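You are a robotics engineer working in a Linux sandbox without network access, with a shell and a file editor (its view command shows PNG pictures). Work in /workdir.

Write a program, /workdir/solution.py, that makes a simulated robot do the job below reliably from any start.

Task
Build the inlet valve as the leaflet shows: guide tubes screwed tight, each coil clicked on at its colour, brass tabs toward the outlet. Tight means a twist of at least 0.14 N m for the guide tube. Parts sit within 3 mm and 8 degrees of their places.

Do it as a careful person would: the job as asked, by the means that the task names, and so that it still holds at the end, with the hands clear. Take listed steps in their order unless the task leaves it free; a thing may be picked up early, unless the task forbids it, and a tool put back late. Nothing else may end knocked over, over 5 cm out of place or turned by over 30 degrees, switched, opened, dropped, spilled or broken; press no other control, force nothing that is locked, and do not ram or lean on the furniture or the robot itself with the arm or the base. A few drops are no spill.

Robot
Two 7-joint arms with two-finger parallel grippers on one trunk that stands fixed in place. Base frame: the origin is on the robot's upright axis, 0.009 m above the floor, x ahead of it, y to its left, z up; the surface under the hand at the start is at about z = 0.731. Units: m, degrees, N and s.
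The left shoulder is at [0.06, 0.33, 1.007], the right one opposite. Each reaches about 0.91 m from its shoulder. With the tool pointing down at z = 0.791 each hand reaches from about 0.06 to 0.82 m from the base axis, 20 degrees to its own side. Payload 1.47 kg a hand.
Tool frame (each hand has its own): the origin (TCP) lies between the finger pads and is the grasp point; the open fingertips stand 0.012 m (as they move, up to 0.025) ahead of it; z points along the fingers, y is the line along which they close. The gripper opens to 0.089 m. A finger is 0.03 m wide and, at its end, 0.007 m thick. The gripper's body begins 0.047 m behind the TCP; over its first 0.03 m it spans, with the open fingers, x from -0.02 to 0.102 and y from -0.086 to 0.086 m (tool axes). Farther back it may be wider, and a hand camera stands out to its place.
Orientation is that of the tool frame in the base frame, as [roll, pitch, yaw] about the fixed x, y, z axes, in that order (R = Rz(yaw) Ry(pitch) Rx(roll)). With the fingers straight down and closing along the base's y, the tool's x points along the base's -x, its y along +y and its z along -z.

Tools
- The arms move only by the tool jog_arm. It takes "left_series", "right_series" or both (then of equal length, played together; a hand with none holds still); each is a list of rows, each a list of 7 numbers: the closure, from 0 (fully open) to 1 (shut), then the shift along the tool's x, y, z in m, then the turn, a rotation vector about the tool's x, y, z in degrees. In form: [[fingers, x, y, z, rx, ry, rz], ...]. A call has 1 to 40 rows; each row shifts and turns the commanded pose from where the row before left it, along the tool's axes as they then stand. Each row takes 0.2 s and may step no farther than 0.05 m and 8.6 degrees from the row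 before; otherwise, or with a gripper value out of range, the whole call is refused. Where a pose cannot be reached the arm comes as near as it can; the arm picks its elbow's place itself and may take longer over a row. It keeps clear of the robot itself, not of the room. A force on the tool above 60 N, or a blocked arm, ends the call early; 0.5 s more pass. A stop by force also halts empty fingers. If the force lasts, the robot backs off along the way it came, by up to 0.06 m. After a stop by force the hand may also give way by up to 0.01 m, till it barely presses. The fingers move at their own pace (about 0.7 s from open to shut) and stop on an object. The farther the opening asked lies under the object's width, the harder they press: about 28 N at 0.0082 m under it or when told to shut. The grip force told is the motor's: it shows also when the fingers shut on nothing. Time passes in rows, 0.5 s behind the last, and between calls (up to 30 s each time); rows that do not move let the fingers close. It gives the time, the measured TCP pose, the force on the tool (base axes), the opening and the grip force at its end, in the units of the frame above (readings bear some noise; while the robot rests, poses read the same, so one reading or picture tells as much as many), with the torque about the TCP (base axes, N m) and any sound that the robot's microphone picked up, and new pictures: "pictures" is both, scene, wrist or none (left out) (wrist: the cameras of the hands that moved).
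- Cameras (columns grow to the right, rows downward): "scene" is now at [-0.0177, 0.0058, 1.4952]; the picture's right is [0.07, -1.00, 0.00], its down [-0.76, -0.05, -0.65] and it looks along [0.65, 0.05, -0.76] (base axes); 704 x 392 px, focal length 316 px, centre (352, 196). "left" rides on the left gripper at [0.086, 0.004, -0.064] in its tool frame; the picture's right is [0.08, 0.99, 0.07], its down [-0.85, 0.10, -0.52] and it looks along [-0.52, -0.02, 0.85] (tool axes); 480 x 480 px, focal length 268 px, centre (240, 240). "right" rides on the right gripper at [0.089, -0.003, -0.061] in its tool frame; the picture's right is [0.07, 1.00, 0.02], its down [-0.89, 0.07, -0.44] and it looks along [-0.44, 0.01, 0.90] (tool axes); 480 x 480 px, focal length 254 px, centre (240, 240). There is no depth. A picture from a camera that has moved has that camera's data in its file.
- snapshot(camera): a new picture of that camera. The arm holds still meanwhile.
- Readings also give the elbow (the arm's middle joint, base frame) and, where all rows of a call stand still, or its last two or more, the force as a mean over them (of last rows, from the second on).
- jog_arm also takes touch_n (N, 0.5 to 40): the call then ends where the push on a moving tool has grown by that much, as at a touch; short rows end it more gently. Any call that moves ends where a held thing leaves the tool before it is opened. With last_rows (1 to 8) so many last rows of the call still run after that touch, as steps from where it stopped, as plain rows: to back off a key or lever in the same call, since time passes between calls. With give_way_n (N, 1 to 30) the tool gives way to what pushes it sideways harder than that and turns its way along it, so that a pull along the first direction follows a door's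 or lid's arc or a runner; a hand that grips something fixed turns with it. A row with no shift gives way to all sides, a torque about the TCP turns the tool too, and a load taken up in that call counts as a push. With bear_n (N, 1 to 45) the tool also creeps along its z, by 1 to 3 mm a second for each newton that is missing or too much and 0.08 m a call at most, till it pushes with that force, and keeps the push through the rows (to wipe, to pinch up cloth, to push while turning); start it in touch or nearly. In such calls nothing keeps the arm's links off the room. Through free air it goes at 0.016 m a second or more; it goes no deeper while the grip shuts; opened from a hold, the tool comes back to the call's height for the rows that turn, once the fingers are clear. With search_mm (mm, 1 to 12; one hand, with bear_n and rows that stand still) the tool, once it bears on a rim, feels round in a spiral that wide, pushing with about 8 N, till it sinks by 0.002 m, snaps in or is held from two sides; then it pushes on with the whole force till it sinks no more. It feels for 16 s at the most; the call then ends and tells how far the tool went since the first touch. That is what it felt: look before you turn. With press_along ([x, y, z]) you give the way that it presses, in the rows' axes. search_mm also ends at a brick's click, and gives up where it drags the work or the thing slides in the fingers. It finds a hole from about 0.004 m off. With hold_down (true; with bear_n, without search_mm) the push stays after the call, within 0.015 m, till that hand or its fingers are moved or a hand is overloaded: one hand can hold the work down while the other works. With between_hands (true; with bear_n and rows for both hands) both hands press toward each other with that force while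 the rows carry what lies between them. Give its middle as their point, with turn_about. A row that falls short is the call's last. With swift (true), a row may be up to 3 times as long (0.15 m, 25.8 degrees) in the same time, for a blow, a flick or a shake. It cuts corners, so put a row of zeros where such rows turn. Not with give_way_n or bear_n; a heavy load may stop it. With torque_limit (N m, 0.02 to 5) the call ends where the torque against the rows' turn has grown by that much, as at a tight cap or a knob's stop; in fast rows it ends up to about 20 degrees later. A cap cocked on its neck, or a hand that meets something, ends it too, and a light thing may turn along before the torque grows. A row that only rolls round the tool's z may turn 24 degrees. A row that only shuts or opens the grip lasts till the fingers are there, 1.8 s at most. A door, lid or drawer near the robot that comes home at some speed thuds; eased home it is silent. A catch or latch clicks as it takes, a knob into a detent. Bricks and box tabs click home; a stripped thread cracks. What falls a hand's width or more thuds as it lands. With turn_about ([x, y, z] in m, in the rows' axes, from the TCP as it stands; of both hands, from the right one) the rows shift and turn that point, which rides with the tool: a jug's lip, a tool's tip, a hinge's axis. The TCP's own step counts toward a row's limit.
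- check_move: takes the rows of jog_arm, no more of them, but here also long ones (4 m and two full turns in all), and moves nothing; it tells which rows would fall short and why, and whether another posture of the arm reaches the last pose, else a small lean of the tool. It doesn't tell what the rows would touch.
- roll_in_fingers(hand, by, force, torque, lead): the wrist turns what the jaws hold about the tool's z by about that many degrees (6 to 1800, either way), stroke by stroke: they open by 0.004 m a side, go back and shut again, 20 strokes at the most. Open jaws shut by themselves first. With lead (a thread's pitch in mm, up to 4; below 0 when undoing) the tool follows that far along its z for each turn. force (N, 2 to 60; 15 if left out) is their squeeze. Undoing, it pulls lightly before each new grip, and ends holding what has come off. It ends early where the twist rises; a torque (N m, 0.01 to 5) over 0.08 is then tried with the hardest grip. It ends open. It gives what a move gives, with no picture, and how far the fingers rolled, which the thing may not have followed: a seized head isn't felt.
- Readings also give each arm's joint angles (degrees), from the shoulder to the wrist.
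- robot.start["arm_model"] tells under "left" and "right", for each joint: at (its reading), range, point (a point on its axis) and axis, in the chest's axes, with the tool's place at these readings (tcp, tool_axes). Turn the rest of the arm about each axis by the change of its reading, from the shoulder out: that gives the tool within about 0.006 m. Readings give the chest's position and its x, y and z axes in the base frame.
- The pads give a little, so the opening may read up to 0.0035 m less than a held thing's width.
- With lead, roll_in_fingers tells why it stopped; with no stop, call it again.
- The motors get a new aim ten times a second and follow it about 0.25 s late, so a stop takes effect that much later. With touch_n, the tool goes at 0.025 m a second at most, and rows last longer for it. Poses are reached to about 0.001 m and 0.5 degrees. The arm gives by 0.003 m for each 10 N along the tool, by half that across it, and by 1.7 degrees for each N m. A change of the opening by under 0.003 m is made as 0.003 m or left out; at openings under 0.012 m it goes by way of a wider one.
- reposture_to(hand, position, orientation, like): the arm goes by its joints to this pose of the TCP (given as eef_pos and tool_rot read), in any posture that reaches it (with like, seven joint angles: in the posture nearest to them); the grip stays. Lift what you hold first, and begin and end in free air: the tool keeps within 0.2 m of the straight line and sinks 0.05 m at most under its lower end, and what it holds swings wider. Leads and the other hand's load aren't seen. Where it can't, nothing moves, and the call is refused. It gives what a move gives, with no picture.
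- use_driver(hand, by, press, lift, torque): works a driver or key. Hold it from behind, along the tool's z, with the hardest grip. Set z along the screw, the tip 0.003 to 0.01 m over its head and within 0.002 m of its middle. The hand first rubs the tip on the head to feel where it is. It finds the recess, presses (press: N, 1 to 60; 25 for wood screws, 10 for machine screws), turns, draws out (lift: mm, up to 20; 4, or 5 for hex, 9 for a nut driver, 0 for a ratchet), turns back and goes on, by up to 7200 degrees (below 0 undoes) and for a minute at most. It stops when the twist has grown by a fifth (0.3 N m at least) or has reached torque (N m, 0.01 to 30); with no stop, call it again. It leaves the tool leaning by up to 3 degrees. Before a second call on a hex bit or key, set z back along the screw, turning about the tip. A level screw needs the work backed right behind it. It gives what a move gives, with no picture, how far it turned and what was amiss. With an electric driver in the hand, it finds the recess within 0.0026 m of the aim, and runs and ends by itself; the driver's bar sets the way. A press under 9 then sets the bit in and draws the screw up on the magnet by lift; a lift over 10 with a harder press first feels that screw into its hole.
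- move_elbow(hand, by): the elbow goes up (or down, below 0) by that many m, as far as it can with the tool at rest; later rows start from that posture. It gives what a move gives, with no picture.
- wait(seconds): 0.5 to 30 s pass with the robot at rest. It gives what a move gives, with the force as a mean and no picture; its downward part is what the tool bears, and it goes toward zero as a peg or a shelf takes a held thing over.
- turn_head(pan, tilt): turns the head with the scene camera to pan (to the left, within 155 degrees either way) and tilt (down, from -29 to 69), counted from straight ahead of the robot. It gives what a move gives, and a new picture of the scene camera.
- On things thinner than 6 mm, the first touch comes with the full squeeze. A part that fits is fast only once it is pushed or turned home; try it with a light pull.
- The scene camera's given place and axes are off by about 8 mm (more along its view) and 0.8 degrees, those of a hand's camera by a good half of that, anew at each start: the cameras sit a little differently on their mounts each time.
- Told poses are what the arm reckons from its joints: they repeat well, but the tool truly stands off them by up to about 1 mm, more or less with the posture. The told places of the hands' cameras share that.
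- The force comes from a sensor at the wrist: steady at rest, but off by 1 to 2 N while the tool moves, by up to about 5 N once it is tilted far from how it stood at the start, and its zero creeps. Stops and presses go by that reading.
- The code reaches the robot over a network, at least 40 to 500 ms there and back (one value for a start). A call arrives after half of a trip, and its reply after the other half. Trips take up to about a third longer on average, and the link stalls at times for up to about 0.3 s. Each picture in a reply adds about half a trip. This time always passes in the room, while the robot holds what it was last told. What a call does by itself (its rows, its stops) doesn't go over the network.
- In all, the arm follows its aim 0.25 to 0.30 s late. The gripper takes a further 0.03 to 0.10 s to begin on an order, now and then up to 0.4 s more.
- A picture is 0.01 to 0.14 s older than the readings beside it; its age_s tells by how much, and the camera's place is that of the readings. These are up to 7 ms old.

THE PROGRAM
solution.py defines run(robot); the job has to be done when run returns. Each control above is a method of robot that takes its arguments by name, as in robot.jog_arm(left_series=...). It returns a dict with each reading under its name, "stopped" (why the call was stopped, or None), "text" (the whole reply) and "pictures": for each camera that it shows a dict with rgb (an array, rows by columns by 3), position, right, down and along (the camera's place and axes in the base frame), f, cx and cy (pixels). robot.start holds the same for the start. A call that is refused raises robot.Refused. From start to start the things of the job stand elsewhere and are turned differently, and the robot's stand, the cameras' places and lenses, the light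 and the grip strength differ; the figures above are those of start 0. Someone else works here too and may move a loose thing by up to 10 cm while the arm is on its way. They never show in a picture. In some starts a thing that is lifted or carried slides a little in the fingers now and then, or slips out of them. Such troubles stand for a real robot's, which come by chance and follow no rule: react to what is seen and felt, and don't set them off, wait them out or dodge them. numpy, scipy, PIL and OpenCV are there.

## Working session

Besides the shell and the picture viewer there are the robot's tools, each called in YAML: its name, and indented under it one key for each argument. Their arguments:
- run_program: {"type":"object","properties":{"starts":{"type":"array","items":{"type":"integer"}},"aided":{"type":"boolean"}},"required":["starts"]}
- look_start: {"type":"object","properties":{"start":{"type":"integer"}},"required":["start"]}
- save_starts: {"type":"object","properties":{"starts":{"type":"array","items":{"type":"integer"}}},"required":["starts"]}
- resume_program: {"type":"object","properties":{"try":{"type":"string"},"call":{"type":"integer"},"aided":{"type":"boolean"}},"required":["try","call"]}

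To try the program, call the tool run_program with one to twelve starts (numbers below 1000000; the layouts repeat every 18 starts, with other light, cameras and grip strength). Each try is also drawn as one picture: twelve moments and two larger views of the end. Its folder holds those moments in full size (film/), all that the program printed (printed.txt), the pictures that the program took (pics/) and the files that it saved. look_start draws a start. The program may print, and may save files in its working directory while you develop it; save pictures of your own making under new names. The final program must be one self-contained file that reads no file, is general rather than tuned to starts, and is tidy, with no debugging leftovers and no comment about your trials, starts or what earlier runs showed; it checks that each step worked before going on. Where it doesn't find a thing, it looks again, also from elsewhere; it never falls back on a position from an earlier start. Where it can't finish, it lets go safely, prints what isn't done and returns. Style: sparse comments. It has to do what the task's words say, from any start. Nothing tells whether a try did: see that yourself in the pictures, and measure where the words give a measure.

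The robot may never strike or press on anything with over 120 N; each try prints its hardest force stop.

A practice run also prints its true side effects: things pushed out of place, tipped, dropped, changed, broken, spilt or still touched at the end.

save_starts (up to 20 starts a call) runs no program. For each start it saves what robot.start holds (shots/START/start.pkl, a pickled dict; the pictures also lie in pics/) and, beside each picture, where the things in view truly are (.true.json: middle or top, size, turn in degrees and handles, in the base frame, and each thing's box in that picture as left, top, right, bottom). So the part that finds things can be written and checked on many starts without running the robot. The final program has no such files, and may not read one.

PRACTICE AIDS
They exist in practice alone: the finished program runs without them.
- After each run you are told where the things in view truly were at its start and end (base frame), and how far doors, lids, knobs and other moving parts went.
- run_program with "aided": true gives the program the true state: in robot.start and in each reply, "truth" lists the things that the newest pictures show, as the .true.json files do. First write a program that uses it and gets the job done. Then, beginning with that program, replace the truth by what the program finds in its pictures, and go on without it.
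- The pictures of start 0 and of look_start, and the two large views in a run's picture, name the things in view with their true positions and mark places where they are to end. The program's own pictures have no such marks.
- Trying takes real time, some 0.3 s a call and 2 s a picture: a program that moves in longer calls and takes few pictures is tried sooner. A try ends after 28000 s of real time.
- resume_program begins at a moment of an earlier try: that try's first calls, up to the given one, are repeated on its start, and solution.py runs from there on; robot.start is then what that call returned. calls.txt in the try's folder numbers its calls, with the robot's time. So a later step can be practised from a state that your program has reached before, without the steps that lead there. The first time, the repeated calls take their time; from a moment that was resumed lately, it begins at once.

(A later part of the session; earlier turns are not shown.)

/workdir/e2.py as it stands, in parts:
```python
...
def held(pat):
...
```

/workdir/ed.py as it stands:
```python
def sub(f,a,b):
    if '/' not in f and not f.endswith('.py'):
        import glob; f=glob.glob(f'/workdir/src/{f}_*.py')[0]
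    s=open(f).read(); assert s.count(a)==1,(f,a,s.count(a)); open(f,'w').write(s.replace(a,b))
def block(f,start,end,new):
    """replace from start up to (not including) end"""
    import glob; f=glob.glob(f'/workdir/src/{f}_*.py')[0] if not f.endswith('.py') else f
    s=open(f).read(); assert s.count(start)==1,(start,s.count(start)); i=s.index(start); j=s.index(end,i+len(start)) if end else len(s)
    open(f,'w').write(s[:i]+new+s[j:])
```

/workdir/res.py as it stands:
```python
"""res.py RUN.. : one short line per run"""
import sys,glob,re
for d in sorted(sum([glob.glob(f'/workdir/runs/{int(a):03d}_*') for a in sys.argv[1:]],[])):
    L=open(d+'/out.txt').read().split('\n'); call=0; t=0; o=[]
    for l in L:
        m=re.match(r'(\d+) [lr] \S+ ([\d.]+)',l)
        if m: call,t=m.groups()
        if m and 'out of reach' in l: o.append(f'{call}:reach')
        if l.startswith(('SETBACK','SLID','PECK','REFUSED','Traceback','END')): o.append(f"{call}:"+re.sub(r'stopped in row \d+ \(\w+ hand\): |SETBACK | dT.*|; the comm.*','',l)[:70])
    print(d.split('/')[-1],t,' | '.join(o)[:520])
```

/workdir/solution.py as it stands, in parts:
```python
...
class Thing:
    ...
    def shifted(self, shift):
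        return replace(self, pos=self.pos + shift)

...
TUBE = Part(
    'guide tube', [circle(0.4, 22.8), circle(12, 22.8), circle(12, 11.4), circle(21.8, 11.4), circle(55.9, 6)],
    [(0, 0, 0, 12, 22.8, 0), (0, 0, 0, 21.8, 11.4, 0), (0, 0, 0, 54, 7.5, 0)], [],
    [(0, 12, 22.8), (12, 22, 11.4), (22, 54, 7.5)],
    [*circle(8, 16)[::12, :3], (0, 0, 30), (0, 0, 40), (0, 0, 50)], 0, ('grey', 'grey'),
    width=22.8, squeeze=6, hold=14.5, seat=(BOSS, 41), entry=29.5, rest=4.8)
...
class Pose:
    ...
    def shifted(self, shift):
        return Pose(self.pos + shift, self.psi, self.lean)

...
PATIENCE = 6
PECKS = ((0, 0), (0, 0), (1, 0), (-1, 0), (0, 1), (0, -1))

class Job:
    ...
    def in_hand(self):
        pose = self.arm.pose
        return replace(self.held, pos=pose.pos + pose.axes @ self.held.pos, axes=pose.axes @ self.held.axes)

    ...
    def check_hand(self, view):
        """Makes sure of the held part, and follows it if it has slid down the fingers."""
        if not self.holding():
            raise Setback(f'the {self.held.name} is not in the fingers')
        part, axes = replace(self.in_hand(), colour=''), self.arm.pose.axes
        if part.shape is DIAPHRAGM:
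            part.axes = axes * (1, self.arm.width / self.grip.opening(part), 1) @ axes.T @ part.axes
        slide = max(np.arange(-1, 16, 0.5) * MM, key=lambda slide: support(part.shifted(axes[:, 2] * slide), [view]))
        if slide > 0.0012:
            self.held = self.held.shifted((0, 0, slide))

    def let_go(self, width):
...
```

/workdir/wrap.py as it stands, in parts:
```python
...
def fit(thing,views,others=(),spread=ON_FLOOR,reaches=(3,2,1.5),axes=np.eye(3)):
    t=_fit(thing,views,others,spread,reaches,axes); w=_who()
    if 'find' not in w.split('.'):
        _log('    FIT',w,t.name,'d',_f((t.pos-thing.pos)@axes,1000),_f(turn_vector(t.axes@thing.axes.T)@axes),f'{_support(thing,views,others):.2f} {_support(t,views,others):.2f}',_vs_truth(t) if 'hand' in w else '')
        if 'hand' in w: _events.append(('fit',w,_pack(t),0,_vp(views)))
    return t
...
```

```bash
cd /workdir && cat dev.py tr.py e5.py e6.py t2.py; df -h . | tail -1
```

```text
import sys,pickle,glob,os,json,time
for f in sorted(glob.glob('/workdir/src/*.py')): exec(compile(open(f).read(),f,'exec'))
from util import montage, load, crop
def overlay(v,things,others=(),zoom=3,centre=None,r=None,gam=0.8,text=''):
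    im=(255*(v.rgb/255.)**gam).astype(np.uint8)
    if centre is None: o=np.zeros(2); size=(im.shape[1]*zoom,im.shape[0]*zoom)
    else: o=v.project(np.array(centre))-r; size=(2*r*zoom,2*r*zoom)
    M=np.array([[zoom,0,zoom*(0.5-o[0])-0.5],[0,zoom,zoom*(0.5-o[1])-0.5]])
    im=cv2.warpAffine(im,M,(int(size[0]),int(size[1])),flags=cv2.INTER_CUBIC)
    for t in things:
        P,n=v.outline(t,[x for x in others if x is not t])
        for u in (v.project(t.world(P))-o)*zoom:
            cv2.circle(im,(int(u[0]*16-8),int(u[1]*16-8)),10,(255,0,255),-1,cv2.LINE_AA,4)
    if v.hand: im=im[::-1,::-1].copy()
    cv2.putText(im,text,(3,14),0,0.45,(255,255,0),1,cv2.LINE_AA)
    return im
np.set_printoptions(precision=2,suppress=True,linewidth=200)
SHAPES={s.name:s for s in (VALVE,TRAY,LEAFLET,*STEPS)}
class Run:
    def __init__(s,n,st='*'):
        s.dir=glob.glob(f'/workdir/runs/{int(n):03d}_start{st}')[0] if not isinstance(n,str) else n; L=pickle.load(open(s.dir+'/log.pkl','rb')); s.calls,s.events=L['calls'],L['events']; s.extra=L
        s.files={}
        for cam in ('scene','left','right'):
            F=sorted(glob.glob(s.dir+f'/pics/*_{cam}.png'),key=lambda f:int(os.path.basename(f).split('_')[0]))
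            I=[i for i,(n,k,r) in enumerate(s.calls) if not isinstance(r,str) and cam in (r.get('pictures') or {})]
            for i,f in zip(I[::-1],F[::-1]): s.files[i,cam]=f
    def pic(s,i):
        cam=list(s.calls[i][2]['pictures'])[0]
        return cam,dict(s.calls[i][2]['pictures'][cam],rgb=cv2.imread(s.files[i,cam])[:,:,::-1].copy())
    def reading(s,i):
        while 'left_eef_pos' not in s.calls[i][2]: i-=1
        return s.calls[i][2]
    def cal(s):
        if 'cal' in s.extra: return s.extra['cal']
        l=[l for l in open(s.dir+'/out.txt') if l.startswith('CAL')][0]
        a=[np.array(x.split(']')[0].split(),float) for x in l.split('[')[1:4]]
        return dict(left=(a[0],a[2]*MM),right=(a[1],-a[2]*MM))
    def view(s,i):
        cam,p=s.pic(i)
        if cam=='scene': return View(p)
        e,o=s.cal()[cam]; r=s.reading(i)
        hand=Thing(fingers(r[cam+'_grip_width']),r[cam+'_eef_pos']+o,Rotation.from_euler('xyz',r[cam+'_tool_rot'],degrees=True).as_matrix())
        v=View(dict(p,position=p['position']+o),e,hand); v.call=i; v.cam=cam; return v
    def ev(s,i): return [(k,w,unpack(t),q) for k,w,t,q,V in s.events if any(v[0]==i for v in V)]
def unpack(t): return t and Thing(SHAPES[t[0]],*t[1:])
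"""tr.py RUN name c0 c1 : truth of a thing and the tool over calls"""
import sys,pickle,glob,numpy as np
def runpath(r): return glob.glob('/workdir/runs/%03d_start%s'%(int(r.split(':')[0]),(r+':*').split(':')[1]))[0]
if __name__=='__main__':
    L=pickle.load(open(runpath(sys.argv[1])+'/log.pkl','rb'))['calls']
    for i in range(int(sys.argv[3]),min(int(sys.argv[4])+1,len(L))):
        n,kw,r=L[i]
        if isinstance(r,str) or not r.get('truth'): continue
        h='left' if 'left_series' in kw or kw.get('hand')=='left' else 'right'
        T=[t for t in r['truth'] if sys.argv[2] in t['name']]
        if h+'_eef_pos' in r:
            p=np.array(r[h+'_eef_pos']); T=sorted(T,key=lambda t:np.linalg.norm(p-t['centre']))[:1]
            print(i,h,p,r[h+'_tool_rot'],bool(r.get('pictures')),[(t['centre'],t['yaw'],t['tilt']) for t in T])
import pickle,sys
C=pickle.load(open(sys.argv[1]+'/log.pkl','rb'))['calls']; last=None
for i,(n,kw,r) in enumerate(C):
    if isinstance(r,str) or not r.get('truth') or not int(sys.argv[3])<=i<=int(sys.argv[4]): continue
    T=sorted((t['yaw'],t['tilt'],*([t['centre']] if len(sys.argv)>5 else [])) for t in r['truth'] if sys.argv[2] in t['name'])
    if T and T!=last: print(i,T,end='; '); last=T
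print()
from dev import *
import collections
out=collections.defaultdict(list)
def tru(r,key,near):
    T=[t for t in r.get('truth') or [] if key in t['name']]
    return min(T,key=lambda t:norm(near-t['centre'])) if T else None
for d in sorted(glob.glob('runs/019*')):
    r=Run(d); conf=[]; fresh=False; scan=[]
    for n,(k,w,t,q,V) in enumerate(r.events):
        if k=='find' and t and q>0.35: scan.append(unpack(t))
        if k=='sup' and w=='pick.confirm': conf.append((unpack(t),V[0][0])); fresh=True
        if k=='hand' and 'insert' in w and fresh:
            fresh=False; part=unpack(t); i=V[0][0]; valve=unpack(r.events[n+1][2]); sh=part.shape
            if sh is COIL: continue
            v=r.view(i); H=v.hand; R=r.calls[i][2]
            tp=tru(R,sh.name,part.middle); tv=tru(R,'body',part.pos)
            if not tp or not tv: continue
            side=np.sign(valve.local(part.pos)[0]); s0=(side*TRACK,*sh.seat)
            ev=valve.world(s0)-Thing(VALVE,np.array(tv['centre']),turn(UP*tv['yaw']),valve.size).world(s0)
            X=H.axes[:,0]*(1,1,0); e=(part.middle-tp['centre'])@X
            (a,ia),(b,ib)=conf[-2:]; va,vb=r.view(ia),r.view(ib); Xp=vb.hand.axes[:,0]*(1,1,0)
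            sc=min((s for s in scan if s.shape is sh),key=lambda s:apart(s.pos,b.pos))
            alt=[b,a,sc if apart(sc.pos,b.pos)<0.004 else a,fit(b,[vb],(),(1,1,1,0,0,1,0)),fit(b,[va,vb],(),(1,1,1,0,0,1,0))]
            es=[e+(x.pos-b.pos)@Xp for x in alt]+[e+(fit(part,[v],(),(2,.3,2,0,0,0,0),axes=H.axes).pos-part.pos)@X]
            out[sh.name].append(np.r_[np.array(es)-ev@X,ev@X,(part.middle-tp['centre']-ev)@(H.axes[:,1]*(1,1,0)),(alt[4].pos-b.pos)[2]]*1000)
print('close hover scan closeZ bothZ inhand | valve | y | dz')
for k,a in out.items(): a=np.array(a); print(k.ljust(14),len(a),'mean',a.mean(0),'sd',a.std(0))
from dev import *
import summ
class R: pass
SH={'filter screen':FILTER,'diaphragm':DIAPHRAGM,'plunger':PLUNGER,'guide tube':TUBE,'red coil':COIL,'blue coil':COIL,'white parts tray':TRAY,'beige parts tray':TRAY}
def world(s):
    T=[]
    for k in (s,s+18,s+36,s+54,s+72,s+90):
        if os.path.exists(f'shots/{k}'):
            for t in summ.things(k):
                if not any(o['name']==t['name'] and apart(np.array(o['centre']),np.array(t['centre']))<0.02 for o in T): T.append(t)
    V=[t for t in T if 'body' in t['name']][0]; z=V['size'][0]/0.17
    b=Bench(Thing(VALVE,level(V['centre'],V['foot_top_z'][0]),turn(UP*V['yaw']),z)); b.hot_side=-1
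    for t in T:
        if t['name'] in SH:
            sh=SH[t['name']]; th=Thing(sh,level(t['centre'],b.table+(0.004 if sh is not TRAY else 0)),turn(UP*t['yaw']),z,t['name'].split()[0] if sh is COIL else getattr(sh,'colours',[''])[0])
            if sh is COIL: th.pos=th.world((0,-7.5,0))
            b.loose.append(th)
    r=R(); r.start=pickle.load(open(f'shots/{s}/start.pkl','rb'))
    return b,Planner(b,[Arm(r,'left'),Arm(r,'right')])
if __name__=='__main__':
  for s in range(18):
    b,p=world(s); out=[]; t0=time.time()
    for part in STEPS:
        for _ in range(5):
            th=[t for t in b.loose if t.shape is part]
            if not th: break
            try: t,take,give,target,side=p.next_move(part,{t:p.ways(t,top_grips(part)) for t in th})
            except Setback as e: out.append('FAIL '+part.name); break
            out.append(f"{part.name[0]}{take.arm.name[0].upper()}{'*' if not side else ''}{take.grip.tilt or ''}{'^' if take.grip.hold>part.hold else ''}({take.cost:.0f},{give.cost:.0f})")
            b.loose.remove(t)
            if side: b.mounted.append((part,side))
            else: b.loose.append(target)
    print(s,' '.join(out),round(time.time()-t0))
/dev/vda        252G  2.7G   79G   4% /
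```

```bash
cd /workdir && python - <<'E'
from ed import *
sub('g',"""        if slide > 0.0012:
            self.held = self.held.shifted((0, 0, slide))
""","""        if slide > 0.0017:
            self.held = self.held.shifted((0, 0, slide))
        if part.shape is TUBE:
            part = self.in_hand()
            seen = fit(part, [view], spread=(2, 0.3, 2, 0, 0, 0, 0), axes=axes)
            self.held = self.held.shifted((seen.pos - part.pos) @ axes * (0.6, 0, 0))
""")
sub('g',"PECKS = ((0, 0), (0, 0), (1, 0), (-1, 0), (0, 1), (0, -1))","PECKS = ((0, 0), (0, 0), (1.2, 0), (-1.2, 0), (0, 1), (0, -1))")
E
cat src/*.py wrap.py > solution.py && python -c "import solution"
```

```text
(no output)
```

run_program:
  starts: [130,131,132,133,134,135,136,137,138,139,140,141]
  aided: true

```text
start 130: the program ran to its end; ended at 1014 s after 297 calls; force stops 0; side effects: none; picture: runs/024_start130/film.png
truly, at the start (base frame, m): inlet valve body middle [0.687, -0.02, 0.758], turned -105.0 degrees; diaphragm middle [0.696, 0.389, 0.748], turned 101.0 degrees; plunger middle [0.694, 0.312, 0.752], turned -144.0 degrees; filter screen middle [0.648, 0.239, 0.75], turned 136.0 degrees; diaphragm middle [0.663, -0.244, 0.748], turned 160.0 degrees; plunger middle [0.654, -0.316, 0.752], turned 126.0 degrees; filter screen middle [0.665, -0.357, 0.75], turned -157.0 degrees; guide tube middle [0.78, 0.343, 0.767], turned 138.0 degrees; red coil middle [0.728, -0.349, 0.753], turned -43.0 degrees; guide tube middle [0.749, -0.256, 0.767], turned -140.0 degrees; blue coil middle [0.717, 0.252, 0.753], turned 55.0 degrees; beige parts tray middle [0.7, -0.317, 0.741], turned -91.0 degrees
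truly, at the end (base frame, m): inlet valve body middle [0.686, -0.019, 0.758], turned -105.0 degrees; filter screen middle [0.661, 0.029, 0.772], turned 76.0 degrees; plunger middle [0.654, -0.316, 0.752], turned 126.0 degrees; filter screen middle [0.641, -0.049, 0.772], turned -105.0 degrees; guide tube middle [0.718, 0.014, 0.805], turned 158.0 degrees; red coil middle [0.726, 0.012, 0.814], turned -104.0 degrees; guide tube middle [0.698, -0.064, 0.805], turned -60.0 degrees; blue coil middle [0.705, -0.066, 0.814], turned -105.0 degrees; beige parts tray middle [0.7, -0.317, 0.741], turned -91.0 degrees; white parts tray middle [0.721, 0.299, 0.741], turned -113.0 degrees

start 131: the program ran to its end; ended at 889 s after 278 calls; force stops 0; side effects: none; picture: runs/024_start131/film.png
truly, at the start (base frame, m): inlet valve body middle [0.636, 0.025, 0.758], turned -107.0 degrees; diaphragm middle [0.603, 0.295, 0.748], turned 166.0 degrees; plunger middle [0.581, 0.272, 0.752], turned -164.0 degrees; filter screen middle [0.578, 0.21, 0.75], turned -25.0 degrees; diaphragm middle [0.587, -0.186, 0.748], turned -33.0 degrees; plunger middle [0.58, -0.234, 0.752], turned -50.0 degrees; filter screen middle [0.604, -0.299, 0.75], turned 91.0 degrees; guide tube middle [0.677, 0.283, 0.767], turned 118.0 degrees; red coil middle [0.675, 0.195, 0.753], turned 62.0 degrees; guide tube middle [0.663, -0.173, 0.767], turned -121.0 degrees; blue coil middle [0.658, -0.299, 0.753], turned 29.0 degrees; beige parts tray middle [0.63, -0.25, 0.741], turned -86.0 degrees; white parts tray middle [0.64, 0.255, 0.741], turned -87.0 degrees
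truly, at the end (base frame, m): inlet valve body middle [0.637, 0.027, 0.758], turned -107.0 degrees; filter screen middle [0.591, 0.0, 0.772], turned -108.0 degrees; filter screen middle [0.614, 0.076, 0.772], turned 72.0 degrees; guide tube middle [0.671, 0.058, 0.804], turned -97.0 degrees; red coil middle [0.678, 0.056, 0.814], turned -107.0 degrees; guide tube middle [0.647, -0.018, 0.804], turned 53.0 degrees; blue coil middle [0.654, -0.02, 0.814], turned -107.0 degrees; beige parts tray middle [0.63, -0.25, 0.741], turned -86.0 degrees; white parts tray middle [0.64, 0.255, 0.741], turned -87.0 degrees

start 132: the program ran to its end; ended at 890 s after 271 calls; force stops 0; side effects: none; picture: runs/024_start132/film.png
truly, at the start (base frame, m): inlet valve body middle [0.628, 0.124, 0.757], turned -81.0 degrees; diaphragm middle [0.574, 0.463, 0.747], turned 2.0 degrees; plunger middle [0.549, 0.396, 0.751], turned 68.0 degrees; filter screen middle [0.552, 0.351, 0.749], turned 80.0 degrees; diaphragm middle [0.62, -0.096, 0.747], turned -174.0 degrees; plunger middle [0.555, -0.156, 0.751], turned -174.0 degrees; filter screen middle [0.528, -0.23, 0.749], turned 96.0 degrees; guide tube middle [0.672, 0.451, 0.765], turned 98.0 degrees; red coil middle [0.63, 0.34, 0.752], turned -172.0 degrees; guide tube middle [0.671, -0.183, 0.765], turned 163.0 degrees; blue coil middle [0.624, -0.258, 0.752], turned -1.0 degrees; beige parts tray middle [0.618, -0.186, 0.74], turned -122.0 degrees; white parts tray middle [0.619, 0.399, 0.74], turned -100.0 degrees
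truly, at the end (base frame, m): inlet valve body middle [0.628, 0.124, 0.757], turned -81.0 degrees; filter screen middle [0.599, 0.079, 0.77], turned -81.0 degrees; filter screen middle [0.587, 0.157, 0.77], turned 99.0 degrees; guide tube middle [0.656, 0.089, 0.802], turned 105.0 degrees; red coil middle [0.651, 0.167, 0.812], turned -80.0 degrees; guide tube middle [0.644, 0.166, 0.802], turned -98.0 degrees; blue coil middle [0.663, 0.09, 0.812], turned -81.0 degrees; white parts tray middle [0.619, 0.399, 0.74], turned -100.0 degrees; beige parts tray middle [0.618, -0.186, 0.74], turned -122.0 degrees

start 133: the program ran to its end; ended at 848 s after 266 calls; force stops 0; side effects: none; picture: runs/024_start133/film.png
truly, at the start (base frame, m): inlet valve body middle [0.638, -0.129, 0.755], turned -65.0 degrees; diaphragm middle [0.563, 0.218, 0.745], turned -17.0 degrees; plunger middle [0.566, 0.164, 0.75], turned 164.0 degrees; filter screen middle [0.592, 0.117, 0.748], turned 132.0 degrees; diaphragm middle [0.534, -0.302, 0.745], turned 31.0 degrees; plunger middle [0.527, -0.372, 0.75], turned 134.0 degrees; filter screen middle [0.523, -0.398, 0.748], turned -130.0 degrees; guide tube middle [0.647, 0.198, 0.764], turned 155.0 degrees; red coil middle [0.641, -0.395, 0.751], turned 140.0 degrees; guide tube middle [0.642, -0.322, 0.764], turned 62.0 degrees; blue coil middle [0.672, 0.103, 0.751], turned -64.0 degrees; white parts tray middle [0.627, 0.165, 0.739], turned -87.0 degrees; beige parts tray middle [0.588, -0.352, 0.739], turned -97.0 degrees
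truly, at the end (base frame, m): inlet valve body middle [0.638, -0.129, 0.755], turned -65.0 degrees; filter screen middle [0.588, -0.109, 0.769], turned 115.0 degrees; filter screen middle [0.622, -0.18, 0.769], turned 115.0 degrees; guide tube middle [0.674, -0.155, 0.801], turned -174.0 degrees; red coil middle [0.648, -0.081, 0.81], turned -65.0 degrees; guide tube middle [0.641, -0.085, 0.801], turned 166.0 degrees; blue coil middle [0.681, -0.152, 0.81], turned -65.0 degrees; beige parts tray middle [0.588, -0.352, 0.739], turned -97.0 degrees; white parts tray middle [0.627, 0.165, 0.739], turned -87.0 degrees

start 134: the program ran to its end; ended at 907 s after 270 calls; force stops 0; side effects: none; picture: runs/024_start134/film.png
truly, at the start (base frame, m): inlet valve body middle [0.614, 0.133, 0.763], turned -108.0 degrees; diaphragm middle [0.478, 0.423, 0.753], turned -61.0 degrees; plunger middle [0.528, 0.344, 0.757], turned 169.0 degrees; filter screen middle [0.526, 0.316, 0.755], turned 133.0 degrees; diaphragm middle [0.602, -0.14, 0.753], turned -12.0 degrees; plunger middle [0.563, -0.193, 0.757], turned 101.0 degrees; filter screen middle [0.523, -0.229, 0.755], turned 63.0 degrees; guide tube middle [0.585, 0.448, 0.772], turned -111.0 degrees; red coil middle [0.63, 0.375, 0.758], turned 131.0 degrees; guide tube middle [0.674, -0.207, 0.772], turned 124.0 degrees; blue coil middle [0.63, -0.262, 0.758], turned 111.0 degrees; beige parts tray middle [0.611, -0.212, 0.746], turned -128.0 degrees; white parts tray middle [0.567, 0.39, 0.746], turned -63.0 degrees
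truly, at the end (base frame, m): inlet valve body middle [0.614, 0.133, 0.763], turned -108.0 degrees; filter screen middle [0.591, 0.184, 0.778], turned -108.0 degrees; filter screen middle [0.565, 0.105, 0.778], turned 72.0 degrees; guide tube middle [0.649, 0.164, 0.811], turned -153.0 degrees; red coil middle [0.657, 0.162, 0.821], turned -109.0 degrees; guide tube middle [0.623, 0.086, 0.811], turned 139.0 degrees; blue coil middle [0.631, 0.084, 0.821], turned -109.0 degrees; white parts tray middle [0.567, 0.39, 0.746], turned -63.0 degrees; beige parts tray middle [0.611, -0.212, 0.746], turned -128.0 degrees

start 135: the program ran to its end; ended at 1053 s after 342 calls; force stops 0; side effects: none; picture: runs/024_start135/film.png
truly, at the start (base frame, m): inlet valve body middle [0.653, 0.105, 0.765], turned -82.0 degrees; diaphragm middle [0.607, 0.415, 0.756], turned 158.0 degrees; plunger middle [0.61, 0.381, 0.76], turned 169.0 degrees; filter screen middle [0.609, 0.323, 0.758], turned 143.0 degrees; diaphragm middle [0.591, -0.178, 0.756], turned -34.0 degrees; plunger middle [0.588, -0.245, 0.76], turned 28.0 degrees; filter screen middle [0.585, -0.296, 0.758], turned 133.0 degrees; guide tube middle [0.701, 0.413, 0.774], turned 100.0 degrees; red coil middle [0.697, 0.315, 0.761], turned 170.0 degrees; guide tube middle [0.695, -0.222, 0.774], turned -162.0 degrees; blue coil middle [0.636, -0.294, 0.761], turned 77.0 degrees; beige parts tray middle [0.635, -0.24, 0.749], turned -106.0 degrees; white parts tray middle [0.649, 0.366, 0.749], turned -94.0 degrees
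truly, at the end (base frame, m): inlet valve body middle [0.652, 0.105, 0.765], turned -82.0 degrees; filter screen middle [0.622, 0.062, 0.779], turned 98.0 degrees; filter screen middle [0.612, 0.138, 0.779], turned 98.0 degrees; guide tube middle [0.678, 0.07, 0.81], turned -70.0 degrees; red coil middle [0.675, 0.147, 0.819], turned -82.0 degrees; guide tube middle [0.668, 0.146, 0.81], turned 72.0 degrees; blue coil middle [0.685, 0.071, 0.819], turned -82.0 degrees; white parts tray middle [0.649, 0.366, 0.749], turned -94.0 degrees; beige parts tray middle [0.635, -0.24, 0.749], turned -106.0 degrees

start 136: the program ran to its end; ended at 974 s after 281 calls; force stops 0; side effects: none; picture: runs/024_start136/film.png
truly, at the start (base frame, m): inlet valve body middle [0.649, 0.036, 0.77], turned -105.0 degrees; diaphragm middle [0.66, 0.439, 0.76], turned -126.0 degrees; plunger middle [0.639, 0.393, 0.764], turned 176.0 degrees; filter screen middle [0.632, 0.32, 0.762], turned -177.0 degrees; diaphragm middle [0.636, -0.176, 0.76], turned -159.0 degrees; plunger middle [0.652, -0.215, 0.764], turned -107.0 degrees; filter screen middle [0.641, -0.275, 0.762], turned 73.0 degrees; guide tube middle [0.749, 0.417, 0.778], turned -136.0 degrees; red coil middle [0.736, 0.354, 0.765], turned -155.0 degrees; guide tube middle [0.739, -0.145, 0.778], turned -47.0 degrees; blue coil middle [0.751, -0.219, 0.765], turned -92.0 degrees; beige parts tray middle [0.696, -0.205, 0.753], turned -77.0 degrees
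truly, at the end (base frame, m): inlet valve body middle [0.648, 0.036, 0.77], turned -105.0 degrees; filter screen middle [0.624, 0.082, 0.783], turned 75.0 degrees; plunger middle [0.652, -0.215, 0.764], turned -107.0 degrees; filter screen middle [0.603, 0.008, 0.783], turned 76.0 degrees; guide tube middle [0.68, 0.068, 0.815], turned -135.0 degrees; red coil middle [0.687, 0.066, 0.825], turned -104.0 degrees; guide tube middle [0.66, -0.008, 0.815], turned 26.0 degrees; blue coil middle [0.667, -0.01, 0.825], turned -105.0 degrees; white parts tray middle [0.7, 0.389, 0.753], turned -89.0 degrees; beige parts tray middle [0.696, -0.204, 0.753], turned -77.0 degrees

start 137: the program ran to its end; ended at 873 s after 262 calls; force stops 0; side effects: none; picture: runs/024_start137/film.png
truly, at the start (base frame, m): inlet valve body middle [0.623, -0.053, 0.772], turned -98.0 degrees; diaphragm middle [0.652, 0.261, 0.762], turned 44.0 degrees; plunger middle [0.622, 0.177, 0.766], turned -103.0 degrees; filter screen middle [0.612, 0.139, 0.764], turned -12.0 degrees; diaphragm middle [0.63, -0.279, 0.762], turned 4.0 degrees; plunger middle [0.64, -0.346, 0.766], turned 113.0 degrees; filter screen middle [0.602, -0.397, 0.764], turned 16.0 degrees; guide tube middle [0.706, 0.222, 0.78], turned 124.0 degrees; red coil middle [0.702, -0.409, 0.767], turned 41.0 degrees; guide tube middle [0.7, -0.309, 0.78], turned -33.0 degrees; blue coil middle [0.709, 0.101, 0.767], turned -156.0 degrees; beige parts tray middle [0.66, -0.359, 0.756], turned -99.0 degrees
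truly, at the end (base frame, m): inlet valve body middle [0.623, -0.053, 0.772], turned -98.0 degrees; filter screen middle [0.584, -0.086, 0.785], turned -100.0 degrees; filter screen middle [0.595, -0.012, 0.785], turned 82.0 degrees; guide tube middle [0.649, -0.02, 0.815], turned 119.0 degrees; red coil middle [0.657, -0.021, 0.824], turned -98.0 degrees; guide tube middle [0.638, -0.093, 0.815], turned -8.0 degrees; blue coil middle [0.646, -0.094, 0.824], turned -99.0 degrees; beige parts tray middle [0.66, -0.359, 0.756], turned -99.0 degrees; white parts tray middle [0.683, 0.179, 0.756], turned -99.0 degrees

start 138: the program ran to its end; ended at 1343 s after 302 calls; force stops 0; side effects: iv screen1 was dropped, not set down; picture: runs/024_start138/film.png
truly, at the start (base frame, m): inlet valve body middle [0.622, 0.035, 0.76], turned -120.0 degrees; diaphragm middle [0.587, 0.368, 0.75], turned 9.0 degrees; plunger middle [0.598, 0.276, 0.755], turned 112.0 degrees; filter screen middle [0.582, 0.229, 0.753], turned -169.0 degrees; diaphragm middle [0.58, -0.17, 0.75], turned -7.0 degrees; plunger middle [0.565, -0.264, 0.755], turned 107.0 degrees; filter screen middle [0.537, -0.292, 0.753], turned -141.0 degrees; guide tube middle [0.678, 0.354, 0.768], turned 17.0 degrees; red coil middle [0.661, 0.222, 0.756], turned 10.0 degrees; guide tube middle [0.663, -0.233, 0.768], turned -28.0 degrees; blue coil middle [0.631, -0.305, 0.756], turned -114.0 degrees; white parts tray middle [0.639, 0.292, 0.744], turned -100.0 degrees; beige parts tray middle [0.618, -0.248, 0.744], turned -101.0 degrees
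truly, at the end (base frame, m): inlet valve body middle [0.622, 0.035, 0.76], turned -120.0 degrees; diaphragm middle [0.587, 0.368, 0.75], turned 9.0 degrees; plunger middle [0.598, 0.276, 0.755], turned 112.0 degrees; filter screen middle [0.61, 0.087, 0.773], turned -120.0 degrees; diaphragm middle [0.58, -0.17, 0.75], turned -7.0 degrees; plunger middle [0.565, -0.264, 0.755], turned 107.0 degrees; filter screen middle [0.558, -0.305, 0.748], turned -132.0 degrees; guide tube middle [0.678, 0.354, 0.768], turned 17.0 degrees; red coil middle [0.661, 0.222, 0.756], turned 10.0 degrees; guide tube middle [0.663, -0.233, 0.768], turned -28.0 degrees; blue coil middle [0.631, -0.305, 0.756], turned -114.0 degrees; white parts tray middle [0.639, 0.292, 0.744], turned -100.0 degrees; beige parts tray middle [0.618, -0.248, 0.744], turned -101.0 degrees
Giving up: no way to bring a filter screen to its seat.
Not done: the filter screen on the COLD side.
Not done: the diaphragm on the HOT side.
Not done: the diaphragm on the COLD side.
Not done: the plunger on the HOT side.
Not done: the plunger on the COLD side.
Not done: the guide tube on the HOT side.
Not done: the guide tube on the COLD side.
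Not done: the coil on the HOT side.
Not done: the coil on the COLD side.

start 139: the program ran to its end; ended at 949 s after 308 calls; force stops 0; side effects: none; picture: runs/024_start139/film.png
truly, at the start (base frame, m): inlet valve body middle [0.69, -0.008, 0.755], turned -102.0 degrees; diaphragm middle [0.613, 0.307, 0.745], turned -16.0 degrees; plunger middle [0.603, 0.26, 0.75], turned 46.0 degrees; filter screen middle [0.57, 0.17, 0.748], turned -15.0 degrees; diaphragm middle [0.646, -0.284, 0.745], turned -169.0 degrees; plunger middle [0.675, -0.279, 0.75], turned -49.0 degrees; filter screen middle [0.712, -0.36, 0.748], turned -50.0 degrees; guide tube middle [0.705, 0.277, 0.763], turned -174.0 degrees; red coil middle [0.672, 0.203, 0.75], turned -165.0 degrees; guide tube middle [0.715, -0.235, 0.763], turned -156.0 degrees; blue coil middle [0.782, -0.276, 0.75], turned 37.0 degrees; beige parts tray middle [0.714, -0.28, 0.739], turned -55.0 degrees; white parts tray middle [0.648, 0.229, 0.739], turned -100.0 degrees
truly, at the end (base frame, m): inlet valve body middle [0.69, -0.008, 0.755], turned -102.0 degrees; filter screen middle [0.665, 0.034, 0.767], turned -102.0 degrees; filter screen middle [0.649, -0.036, 0.767], turned 78.0 degrees; guide tube middle [0.718, 0.024, 0.797], turned -14.0 degrees; red coil middle [0.725, 0.022, 0.806], turned -102.0 degrees; guide tube middle [0.703, -0.048, 0.797], turned 24.0 degrees; blue coil middle [0.709, -0.05, 0.806], turned -102.0 degrees; white parts tray middle [0.648, 0.229, 0.739], turned -100.0 degrees; beige parts tray middle [0.714, -0.28, 0.739], turned -55.0 degrees

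start 140: the program ran to its end; ended at 839 s after 248 calls; force stops 0; side effects: none; picture: runs/024_start140/film.png
truly, at the start (base frame, m): inlet valve body middle [0.616, 0.019, 0.768], turned -115.0 degrees; diaphragm middle [0.673, 0.291, 0.759], turned 88.0 degrees; plunger middle [0.678, 0.22, 0.763], turned 111.0 degrees; filter screen middle [0.673, 0.195, 0.761], turned -67.0 degrees; diaphragm middle [0.642, -0.193, 0.759], turned 64.0 degrees; guide tube middle [0.75, 0.273, 0.776], turned -15.0 degrees; red coil middle [0.711, -0.325, 0.764], turned 17.0 degrees; guide tube middle [0.718, -0.207, 0.776], turned -83.0 degrees; blue coil middle [0.749, 0.186, 0.764], turned -149.0 degrees
truly, at the end (base frame, m): inlet valve body middle [0.616, 0.019, 0.768], turned -115.0 degrees; filter screen middle [0.569, -0.001, 0.781], turned -114.0 degrees; filter screen middle [0.601, 0.067, 0.781], turned -115.0 degrees; guide tube middle [0.651, 0.044, 0.812], turned 137.0 degrees; red coil middle [0.658, 0.04, 0.821], turned -115.0 degrees; guide tube middle [0.62, -0.024, 0.812], turned 108.0 degrees; blue coil middle [0.626, -0.027, 0.821], turned -115.0 degrees; beige parts tray middle [0.673, -0.264, 0.752], turned -89.0 degrees; white parts tray middle [0.704, 0.235, 0.752], turned -87.0 degrees

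start 141: the program ran to its end; ended at 579 s after 145 calls; force stops 0; side effects: none; picture: runs/024_start141/film.png
truly, at the start (base frame, m): inlet valve body middle [0.661, 0.141, 0.77], turned -49.0 degrees; diaphragm middle [0.598, 0.456, 0.759], turned -13.0 degrees; plunger middle [0.601, 0.42, 0.764], turned 42.0 degrees; filter screen middle [0.632, 0.349, 0.762], turned 169.0 degrees; diaphragm middle [0.589, -0.133, 0.759], turned 31.0 degrees; plunger middle [0.654, -0.18, 0.764], turned 58.0 degrees; filter screen middle [0.683, -0.225, 0.762], turned -78.0 degrees; guide tube middle [0.682, 0.511, 0.779], turned -178.0 degrees; red coil middle [0.737, -0.183, 0.765], turned 164.0 degrees; guide tube middle [0.695, -0.073, 0.779], turned 173.0 degrees; blue coil middle [0.724, 0.4, 0.765], turned 102.0 degrees; beige parts tray middle [0.678, -0.168, 0.753], turned -60.0 degrees
truly, at the end (base frame, m): inlet valve body middle [0.661, 0.141, 0.77], turned -49.0 degrees; diaphragm middle [0.598, 0.456, 0.759], turned -13.0 degrees; filter screen middle [0.659, 0.086, 0.784], turned 131.0 degrees; diaphragm middle [0.589, -0.133, 0.759], turned 31.0 degrees; plunger middle [0.654, -0.18, 0.764], turned 58.0 degrees; filter screen middle [0.489, 0.056, 0.755], turned 116.0 degrees; guide tube middle [0.682, 0.511, 0.779], turned -178.0 degrees; red coil middle [0.737, -0.183, 0.765], turned 164.0 degrees; guide tube middle [0.695, -0.073, 0.779], turned 173.0 degrees; blue coil middle [0.724, 0.4, 0.765], turned 102.0 degrees; white parts tray middle [0.658, 0.444, 0.753], turned -58.0 degrees; beige parts tray middle [0.678, -0.168, 0.753], turned -60.0 degrees
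Giving up: the left arm falls short.
Not done: the filter screen on the HOT side.
Not done: the diaphragm on the HOT side.
Not done: the diaphragm on the COLD side.
Not done: the plunger on the HOT side.
Not done: the plunger on the COLD side.
Not done: the guide tube on the HOT side.
Not done: the guide tube on the COLD side.
Not done: the coil on the HOT side.
Not done: the coil on the COLD side.
```

```bash
cd /workdir && python res.py 24
```

```text
024_start130 1014.1 297:END []
024_start131 889.0 159:pick the grey guide tube is not where it was | 278:END []
024_start132 889.8 271:END []
024_start133 848.1 43:pick the green filter screen is not between the fingers | 266:END []
024_start134 906.9 270:END []
024_start135 1053.2 81:pick the black diaphragm is not between the fingers | 248:screw.check_off the guide tube does not sit right | 342:END []
024_start136 974.4 131:pick the grey guide tube is not where it was | 281:END []
024_start137 873.3 48:SLID green filter screen 5.0 | 55:PECK green filter screen [-1.1 -0.6 8.2] | 56:SLID green filter screen 3.5 | 61:PECK green filter screen [-0.2 0.5 6.4] | 262:END []
024_start138 1343.3 35:insert.go the held thing left the tool | 78:SLID green filter screen 3.5 | 119:next_move no way to bring a filter screen to its seat | 155:next_move no way to bring a filter screen to its seat | 191:next_move no way to bring a filter screen to its seat | 227:next_move no way to bring a filter screen to its seat | 263:next_move no way to bring a filter screen to its seat | 299:next_move no way to bring a filter screen to its seat | 302:END [('filter screen', 1), ('diaphragm', -1), ('diaphragm', 1), ('plun
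024_start139 948.9 308:END []
024_start140 838.9 248:END []
024_start141 579.2 31:pick the green filter screen is not between the fingers | 63:pick the green filter screen is not in the fingers | 100:next_move no way to bring a filter screen to its seat | 123:reach | 124:reach | 125:reach | 125:search.scan.look.go the left arm falls short | 127:reach | 128:reach | 131:reach | 132:reach | 133:reach | 133:recover.scan.look.go the left arm falls short | 135:reach | 136:reach | 137:reach | 137:recover.scan.look.go the left arm falls short | 139:reach | 140:reach | 141:reach | 141:recover.scan.loo
```

```bash
cd /workdir && grep -n -i -E "plunger|SETBACK" runs/024_start130/out.txt | cut -c1-190 | head -60
```

```text
53:    FIND recover.scan.take_stock plunger 0.16 [664.7 -322.9 736.9] tilt 0 s 1.027 dT [10.7 -6.9 -0.7] 0.5s
65:    FIND recover.scan.take_stock plunger 0.47 [693.8 311.6 736.9] tilt 0 s 1.027 dT [-0.2 -0.4 -0.7] 0.4s
66:    FIND recover.scan.take_stock plunger 0.19 [807.7 325.7 736.9] tilt 0 s 1.027 dT [113.7 13.7 -0.7] 0.4s
80:    FIT recover.search.scan.take_stock.confirm plunger d [-0.1 0.2 0.0] [0.0 0.0 0.0] 0.56 0.56 
81:    SUP recover.search.scan.take_stock.confirm plunger 0.56 [693.6 311.8 736.9] dT [-0.4 -0.2 -0.7]
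82:    FIND recover.search.scan.take_stock plunger 0.14 [687.4 368.8 736.9] tilt 0 s 1.027 dT [-6.6 56.8 -0.7] 0.4s
94:    FIT recover.search.scan.take_stock.confirm plunger d [-0.3 -0.2 0.0] [0.0 0.0 0.0] 0.45 0.49 
95:    SUP recover.search.scan.take_stock.confirm plunger 0.49 [693.3 311.6 736.9] dT [-0.7 -0.4 -0.7]
96:    FIND recover.search.scan.take_stock plunger 0.28 [801.0 255.2 736.9] tilt 0 s 1.027 dT [107.0 -56.8 -0.7] 0.5s
102:    FIND recover.search.scan.take_stock plunger 0.20 [615.9 242.5 736.9] tilt 0 s 1.027 dT [-78.1 -69.5 -0.7] 0.5s
106:    FIND recover.search.scan.take_stock plunger 0.25 [606.6 259.6 736.9] tilt 0 s 1.027 dT [-87.4 -52.4 -0.7] 0.5s
113:    FIND recover.search.scan.take_stock plunger 0.12 [651.5 62.8 743.6] tilt 0 s 1.027 dT [-42.5 -249.2 5.9] 0.5s
117:    FIND recover.search.scan.take_stock plunger 0.18 [623.1 67.0 733.0] tilt 0 s 1.027 dT [-70.9 -245.0 -4.6] 0.4s
132:    FIND recover.search.scan.take_stock plunger 0.23 [749.5 -86.4 733.0] tilt 0 s 1.027 dT [95.5 229.6 -4.6] 0.4s
140:    FIND recover.search.scan.take_stock plunger 0.19 [590.7 -81.3 733.0] tilt 0 s 1.027 dT [-63.3 234.7 -4.6] 0.5s
154:    FIND recover.search.scan.take_stock plunger 0.25 [632.3 -418.1 733.0] tilt 0 s 1.027 dT [-21.7 -102.1 -4.6] 0.3s
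162:    FIND recover.search.scan.take_stock plunger 0.21 [650.9 -331.0 736.9] tilt 0 s 1.027 dT [-3.1 -15.0 -0.7] 0.2s
275:    FIT search.scan.take_stock.review_seat.sits plunger d [0.5 0.1 0.4] [0.0 0.0 -0.0] 0.20 0.26 
276:    SUP search.scan.take_stock.review_seat.sits plunger 0.26 [720.2 12.8 783.9] dT [66.2 328.8 46.2]
277:PLAN plunger left side 1 tilt 12 hold 15 cost 4.8 5.8 roll 2 1 0.6s
279:    FIT pick.confirm plunger d [0.0 0.0 0.0] [0.0 0.0 -0.0] 0.53 0.53 
280:    SUP pick.confirm plunger 0.53 [693.3 311.6 736.9] dT [-0.7 -0.4 -0.7]
283:    FIT pick.confirm plunger d [0.4 0.0 0.0] [0.0 0.0 -0.0] 0.43 0.49 
284:    SUP pick.confirm plunger 0.49 [693.7 311.7 736.9] dT [-0.3 -0.3 -0.7]
287:PLAN plunger left side 1 tilt 12 hold 15 cost 0.0 5.8 roll 2 1 0.7s
289:    HAND plunger 0.0 dT [-0.5 -0.0 -1.1] Ttilt 1
294:INS plunger [-0.1 0.1 -0.5] dT [0.2 0.3 -1.2] Ttilt 1
298:    FIT check_off.sits plunger d [-0.3 0.3 -0.0] [0.0 0.0 0.0] 0.45 0.44 
299:    SUP check_off.sits plunger 0.44 [697.8 -64.4 783.0] dT [-0.2 -0.4 -0.7]
```

```bash
cd /workdir && grep -n -i -E "plunger|SETBACK" runs/024_start136/out.txt | cut -c1-190 | head -60
```

```text
53:    FIND recover.scan.take_stock plunger 0.21 [723.4 -228.6 749.8] tilt 0 s 1.001 dT [71.4 -13.6 -0.2] 0.5s
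65:    FIND recover.scan.take_stock plunger 0.45 [639.1 392.7 749.8] tilt 0 s 1.001 dT [0.1 -0.3 -0.2] 0.5s
66:    FIND recover.scan.take_stock plunger 0.18 [665.6 393.4 749.8] tilt 0 s 1.001 dT [26.6 0.4 -0.2] 0.5s
80:    FIT recover.search.scan.take_stock.confirm plunger d [-0.1 -0.1 0.0] [0.0 0.0 0.0] 0.50 0.50 
81:    SUP recover.search.scan.take_stock.confirm plunger 0.50 [639.0 392.6 749.8] dT [0.0 -0.4 -0.2]
82:    FIND recover.search.scan.take_stock plunger 0.25 [660.7 391.7 749.8] tilt 0 s 1.001 dT [21.7 -1.3 -0.2] 0.5s
92:    FIT recover.search.scan.take_stock.confirm plunger d [0.0 -0.0 0.0] [0.0 0.0 0.0] 0.57 0.57 
93:    SUP recover.search.scan.take_stock.confirm plunger 0.57 [639.0 392.6 749.8] dT [0.0 -0.4 -0.2]
94:    FIND recover.search.scan.take_stock plunger 0.18 [629.1 287.1 749.8] tilt 0 s 1.001 dT [-9.9 -105.9 -0.2] 0.5s
98:    FIND recover.search.scan.take_stock plunger 0.13 [510.5 402.1 745.9] tilt 0 s 1.001 dT [-128.5 9.1 -4.0] 0.4s
102:    FIND recover.search.scan.take_stock plunger 0.15 [482.4 283.4 745.9] tilt 0 s 1.001 dT [-156.6 -109.6 -4.0] 0.4s
107:    FIND recover.search.scan.take_stock plunger 0.14 [696.9 -46.0 756.4] tilt 0 s 1.001 dT [44.9 169.0 6.4] 0.5s
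111:    FIND recover.search.scan.take_stock plunger 0.14 [588.9 123.2 745.9] tilt 0 s 1.001 dT [-50.1 -269.8 -4.0] 0.5s
126:    FIND recover.search.scan.take_stock plunger 0.22 [706.4 -33.3 745.9] tilt 0 s 1.001 dT [54.4 181.7 -4.0] 0.5s
132:    FIND recover.search.scan.take_stock plunger 0.16 [609.1 -114.4 745.9] tilt 0 s 1.001  0.5s
146:    FIND recover.search.scan.take_stock plunger 0.18 [766.9 -240.2 749.8] tilt 0 s 1.001 dT [114.9 -25.2 -0.2] 0.2s
152:    FIND recover.search.scan.take_stock plunger 0.13 [416.4 -351.9 745.9] tilt 0 s 1.001 dT [-235.6 -136.9 -4.0] 0.4s
258:    FIT search.scan.take_stock.review_seat.sits plunger d [0.6 0.4 0.1] [0.0 0.0 -0.0] 0.21 0.30 
259:    SUP search.scan.take_stock.review_seat.sits plunger 0.30 [680.1 68.4 795.0] dT [28.1 283.4 45.0]
260:PLAN plunger left side 1 tilt 0 hold 15 cost 0.0 0.6 roll -6 -0 1.1s
262:    FIT pick.confirm plunger d [0.1 -0.2 0.0] [0.0 0.0 -0.0] 0.33 0.34 
263:    SUP pick.confirm plunger 0.34 [639.1 392.4 749.8] dT [0.1 -0.6 -0.2]
267:    FIT pick.confirm plunger d [-0.1 0.1 0.0] [0.0 0.0 -0.0] 0.62 0.66 
268:    SUP pick.confirm plunger 0.66 [639.0 392.5 749.8] dT [-0.0 -0.5 -0.2]
271:PLAN plunger left side 1 tilt 0 hold 15 cost 0.0 0.6 roll -6 -0 0.7s
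274:    HAND plunger 0.0 dT [-0.1 0.4 -0.1] Ttilt 1
281:INS plunger [0.1 -0.2 -0.8] dT [-0.1 0.3 -0.1] Ttilt 1
285:    FIT check_off.sits plunger d [0.1 -0.3 0.0] [0.0 0.0 -0.0] 0.39 0.43 
286:    SUP check_off.sits plunger 0.43 [660.0 -7.5 795.0] dT [-0.0 0.5 -0.0]
291:SETBACK pick the grey guide tube is not where it was
```

```bash
cd /workdir && sed -n 36,56p runs/024_start130/out.txt | cut -c1-170; sed -n 140,164p runs/024_start130/out.txt | cut -c1-170
```

```text
    SUP recover.calibrate valve body 0.79 [687.3 -20.3 732.5] dT [0.3 -0.3 -1.3] -0.3
    SUP recover.calibrate valve body 0.84 [687.3 -20.3 732.5] dT [0.3 -0.3 -1.3] -0.3
CAL [0.37 -2.59 -0.12 0.24 -0.57 0.00] [2.39 -3.88 -5.61 0.06 -0.04 -0.43] [-0.09 -0.27 -0.44] s 1.0273 dT [0.4 -0.0 -0.9] -0.3 hot -1
20 r recover.look.go 99.3 [688.9 -319.8 963.4] j [-13 34 20 73 -11 75 -87] F [0.0 0.2 0.1] Tz 0.0 w 88.8 0.0
    FIND recover tray 0.75 [700.5 -316.8 733.0] tilt 0 s 1.027 dT [0.5 0.2 -1.0] -0.3 8.6s
21 r recover.scan.look.go 110.4 [705.7 -346.1 893.1] j [-15 40 20 74 -14 68 -96] F [0.1 0.1 -0.1] Tz 0.0 w 88.8 0.1
22 r recover.scan.look.go 115.0 [670.0 -317.8 893.4] j [-2 31 3 87 -2 62 1] F [0.0 -0.2 -0.3] Tz 0.01 w 88.8 0.0
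23 r recover.scan.look.go 119.6 [704.8 -286.9 892.9] j [13 40 -14 74 10 67 97] F [-0.1 -0.3 -0.2] Tz 0.0 w 88.8 0.0
    FIND recover.scan.take_stock tray 0.71 [700.3 -316.6 733.0] tilt 0 s 1.027 dT [0.3 0.4 -1.0] -0.3 13.0s
    FIND recover.scan.take_stock red coil 0.64 [722.9 -354.8 736.9] tilt 0 s 1.027 dT [0.2 -0.2 -0.8] -0.1 3.5s
    FIND recover.scan.take_stock blue coil 0.00 2.6s
    FIND recover.scan.take_stock grey guide tube 0.60 [748.9 -256.1 736.9] tilt 0 s 1.027 dT [-0.1 -0.1 -1.4] 0.7s
    FIND recover.scan.take_stock grey guide tube 0.16 [668.6 -361.0 736.9] tilt 0 s 1.027 dT [-80.4 -105.0 -1.4] 0.7s
    FIND recover.scan.take_stock green filter screen 0.54 [664.6 -356.6 736.9] tilt 0 s 1.027 dT [-0.4 0.4 -0.9] 1.4 1.5s
    FIND recover.scan.take_stock green filter screen 0.00 1.0s
    FIND recover.scan.take_stock black diaphragm 0.78 [662.8 -243.6 736.9] tilt 0 s 1.027 dT [-0.2 0.4 -1.3] 0.3s
    FIND recover.scan.take_stock black diaphragm 0.00 0.2s
    FIND recover.scan.take_stock plunger 0.16 [664.7 -322.9 736.9] tilt 0 s 1.027 dT [10.7 -6.9 -0.7] 0.5s
24 r recover.use.park.go 149.2 [540.0 -380.7 960.4] j [2 3 -9 115 1 62 8] F [0.0 -0.1 -0.3] Tz 0.0 w 88.8 0.1
25 l recover.look.go 154.1 [691.7 279.9 964.0] j [-18 38 34 70 -21 78 -82] F [0.0 0.3 -0.4] Tz 0.0 w 88.8 0.0
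    FIND recover tray 0.79 [720.7 298.8 733.0] tilt 0 s 1.027 dT [-0.3 -0.2 -1.0] -0.1 9.3s
    FIND recover.search.scan.take_stock plunger 0.19 [590.7 -81.3 733.0] tilt 0 s 1.027 dT [-63.3 234.7 -4.6] 0.5s
54 r recover.search.scan.look.go 311.0 [714.7 -350.6 892.8] j [-11 42 14 71 -10 69 107] F [-0.3 -0.3 0.1] Tz 0.0 w 88.8 0.1
55 r recover.search.scan.look.go 315.6 [677.8 -377.6 892.6] j [-29 38 34 83 -22 66 12] F [-0.2 -0.2 0.1] Tz 0.0 w 88.8 0.0
56 r recover.search.scan.look.go 320.2 [710.9 -409.5 892.9] j [-35 50 47 69 -36 75 -85] F [-0.3 -0.1 0.2] Tz 0.01 w 88.8 0.1
    FIT recover.search.scan.take_stock.confirm tray d [-0.5 -0.5 0.0] [0.0 0.0 -0.0] 0.62 0.73 
    SUP recover.search.scan.take_stock.confirm tray 0.73 [700.1 -316.6 733.0] dT [0.1 0.4 -1.0] -0.2
    FIT recover.search.scan.take_stock.confirm red coil d [-0.4 0.2 0.0] [0.0 0.0 0.3] 0.61 0.66 
    SUP recover.search.scan.take_stock.confirm red coil 0.66 [722.9 -354.6 736.9] dT [0.1 0.0 -0.8] 0.1
    FIT recover.search.scan.take_stock.confirm grey guide tube d [-0.7 0.1 0.0] [0.0 0.0 0.2] 0.53 0.61 
    SUP recover.search.scan.take_stock.confirm grey guide tube 0.61 [748.6 -256.0 736.9] dT [-0.4 -0.0 -1.4]
    FIT recover.search.scan.take_stock.confirm green filter screen d [-0.5 0.5 0.0] [0.0 0.0 -2.0] 0.45 0.51 
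    SUP recover.search.scan.take_stock.confirm green filter screen 0.51 [664.4 -356.5 736.9] dT [-0.6 0.5 -0.9] 1.4
    FIT recover.search.scan.take_stock.confirm black diaphragm d [-0.9 -0.5 0.0] [0.0 0.0 0.1] 0.55 0.70 
    SUP recover.search.scan.take_stock.confirm black diaphragm 0.70 [662.3 -243.6 736.9] dT [-0.7 0.4 -1.3]
    FIND recover.search.scan.take_stock plunger 0.25 [632.3 -418.1 733.0] tilt 0 s 1.027 dT [-21.7 -102.1 -4.6] 0.3s
57 r recover.search.scan.look.go 323.9 [519.6 -409.8 893.0] j [-78 13 71 124 -16 52 -92] F [-0.3 -0.1 0.1] Tz 0.01 w 88.8 0.1
58 r recover.search.scan.look.go 328.5 [487.4 -376.8 893.4] j [-76 -6 69 132 7 50 -6] F [-0.3 -0.2 0.1] Tz 0.01 w 88.8 0.1
59 r recover.search.scan.look.go 333.1 [525.4 -351.0 892.8] j [-64 10 62 124 -11 52 111] F [-0.3 -0.4 0.2] Tz 0.0 w 88.8 0.0
    FIT recover.search.scan.take_stock.confirm tray d [-0.1 0.8 0.0] [0.0 0.0 -0.0] 0.63 0.73 
    SUP recover.search.scan.take_stock.confirm tray 0.73 [700.0 -315.8 733.0] dT [-0.0 1.2 -1.0] -0.3
    FIT recover.search.scan.take_stock.confirm green filter screen d [0.6 0.7 0.0] [0.0 0.0 -3.0] 0.47 0.63 
    SUP recover.search.scan.take_stock.confirm green filter screen 0.63 [665.0 -355.8 736.9] dT [0.0 1.2 -0.9] -1.6
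    FIND recover.search.scan.take_stock plunger 0.21 [650.9 -331.0 736.9] tilt 0 s 1.027 dT [-3.1 -15.0 -0.7] 0.2s
PLAN green filter screen right side 1 tilt 0 hold 12.5 cost 0.1 0.3 roll 24 49 0.2s
60 r pick.go 339.6 [664.3 -354.6 831.3] j [-46 53 61 89 -49 68 4] F [-0.1 0.0 0.4] Tz 0.0 w 14.7 0.0
```

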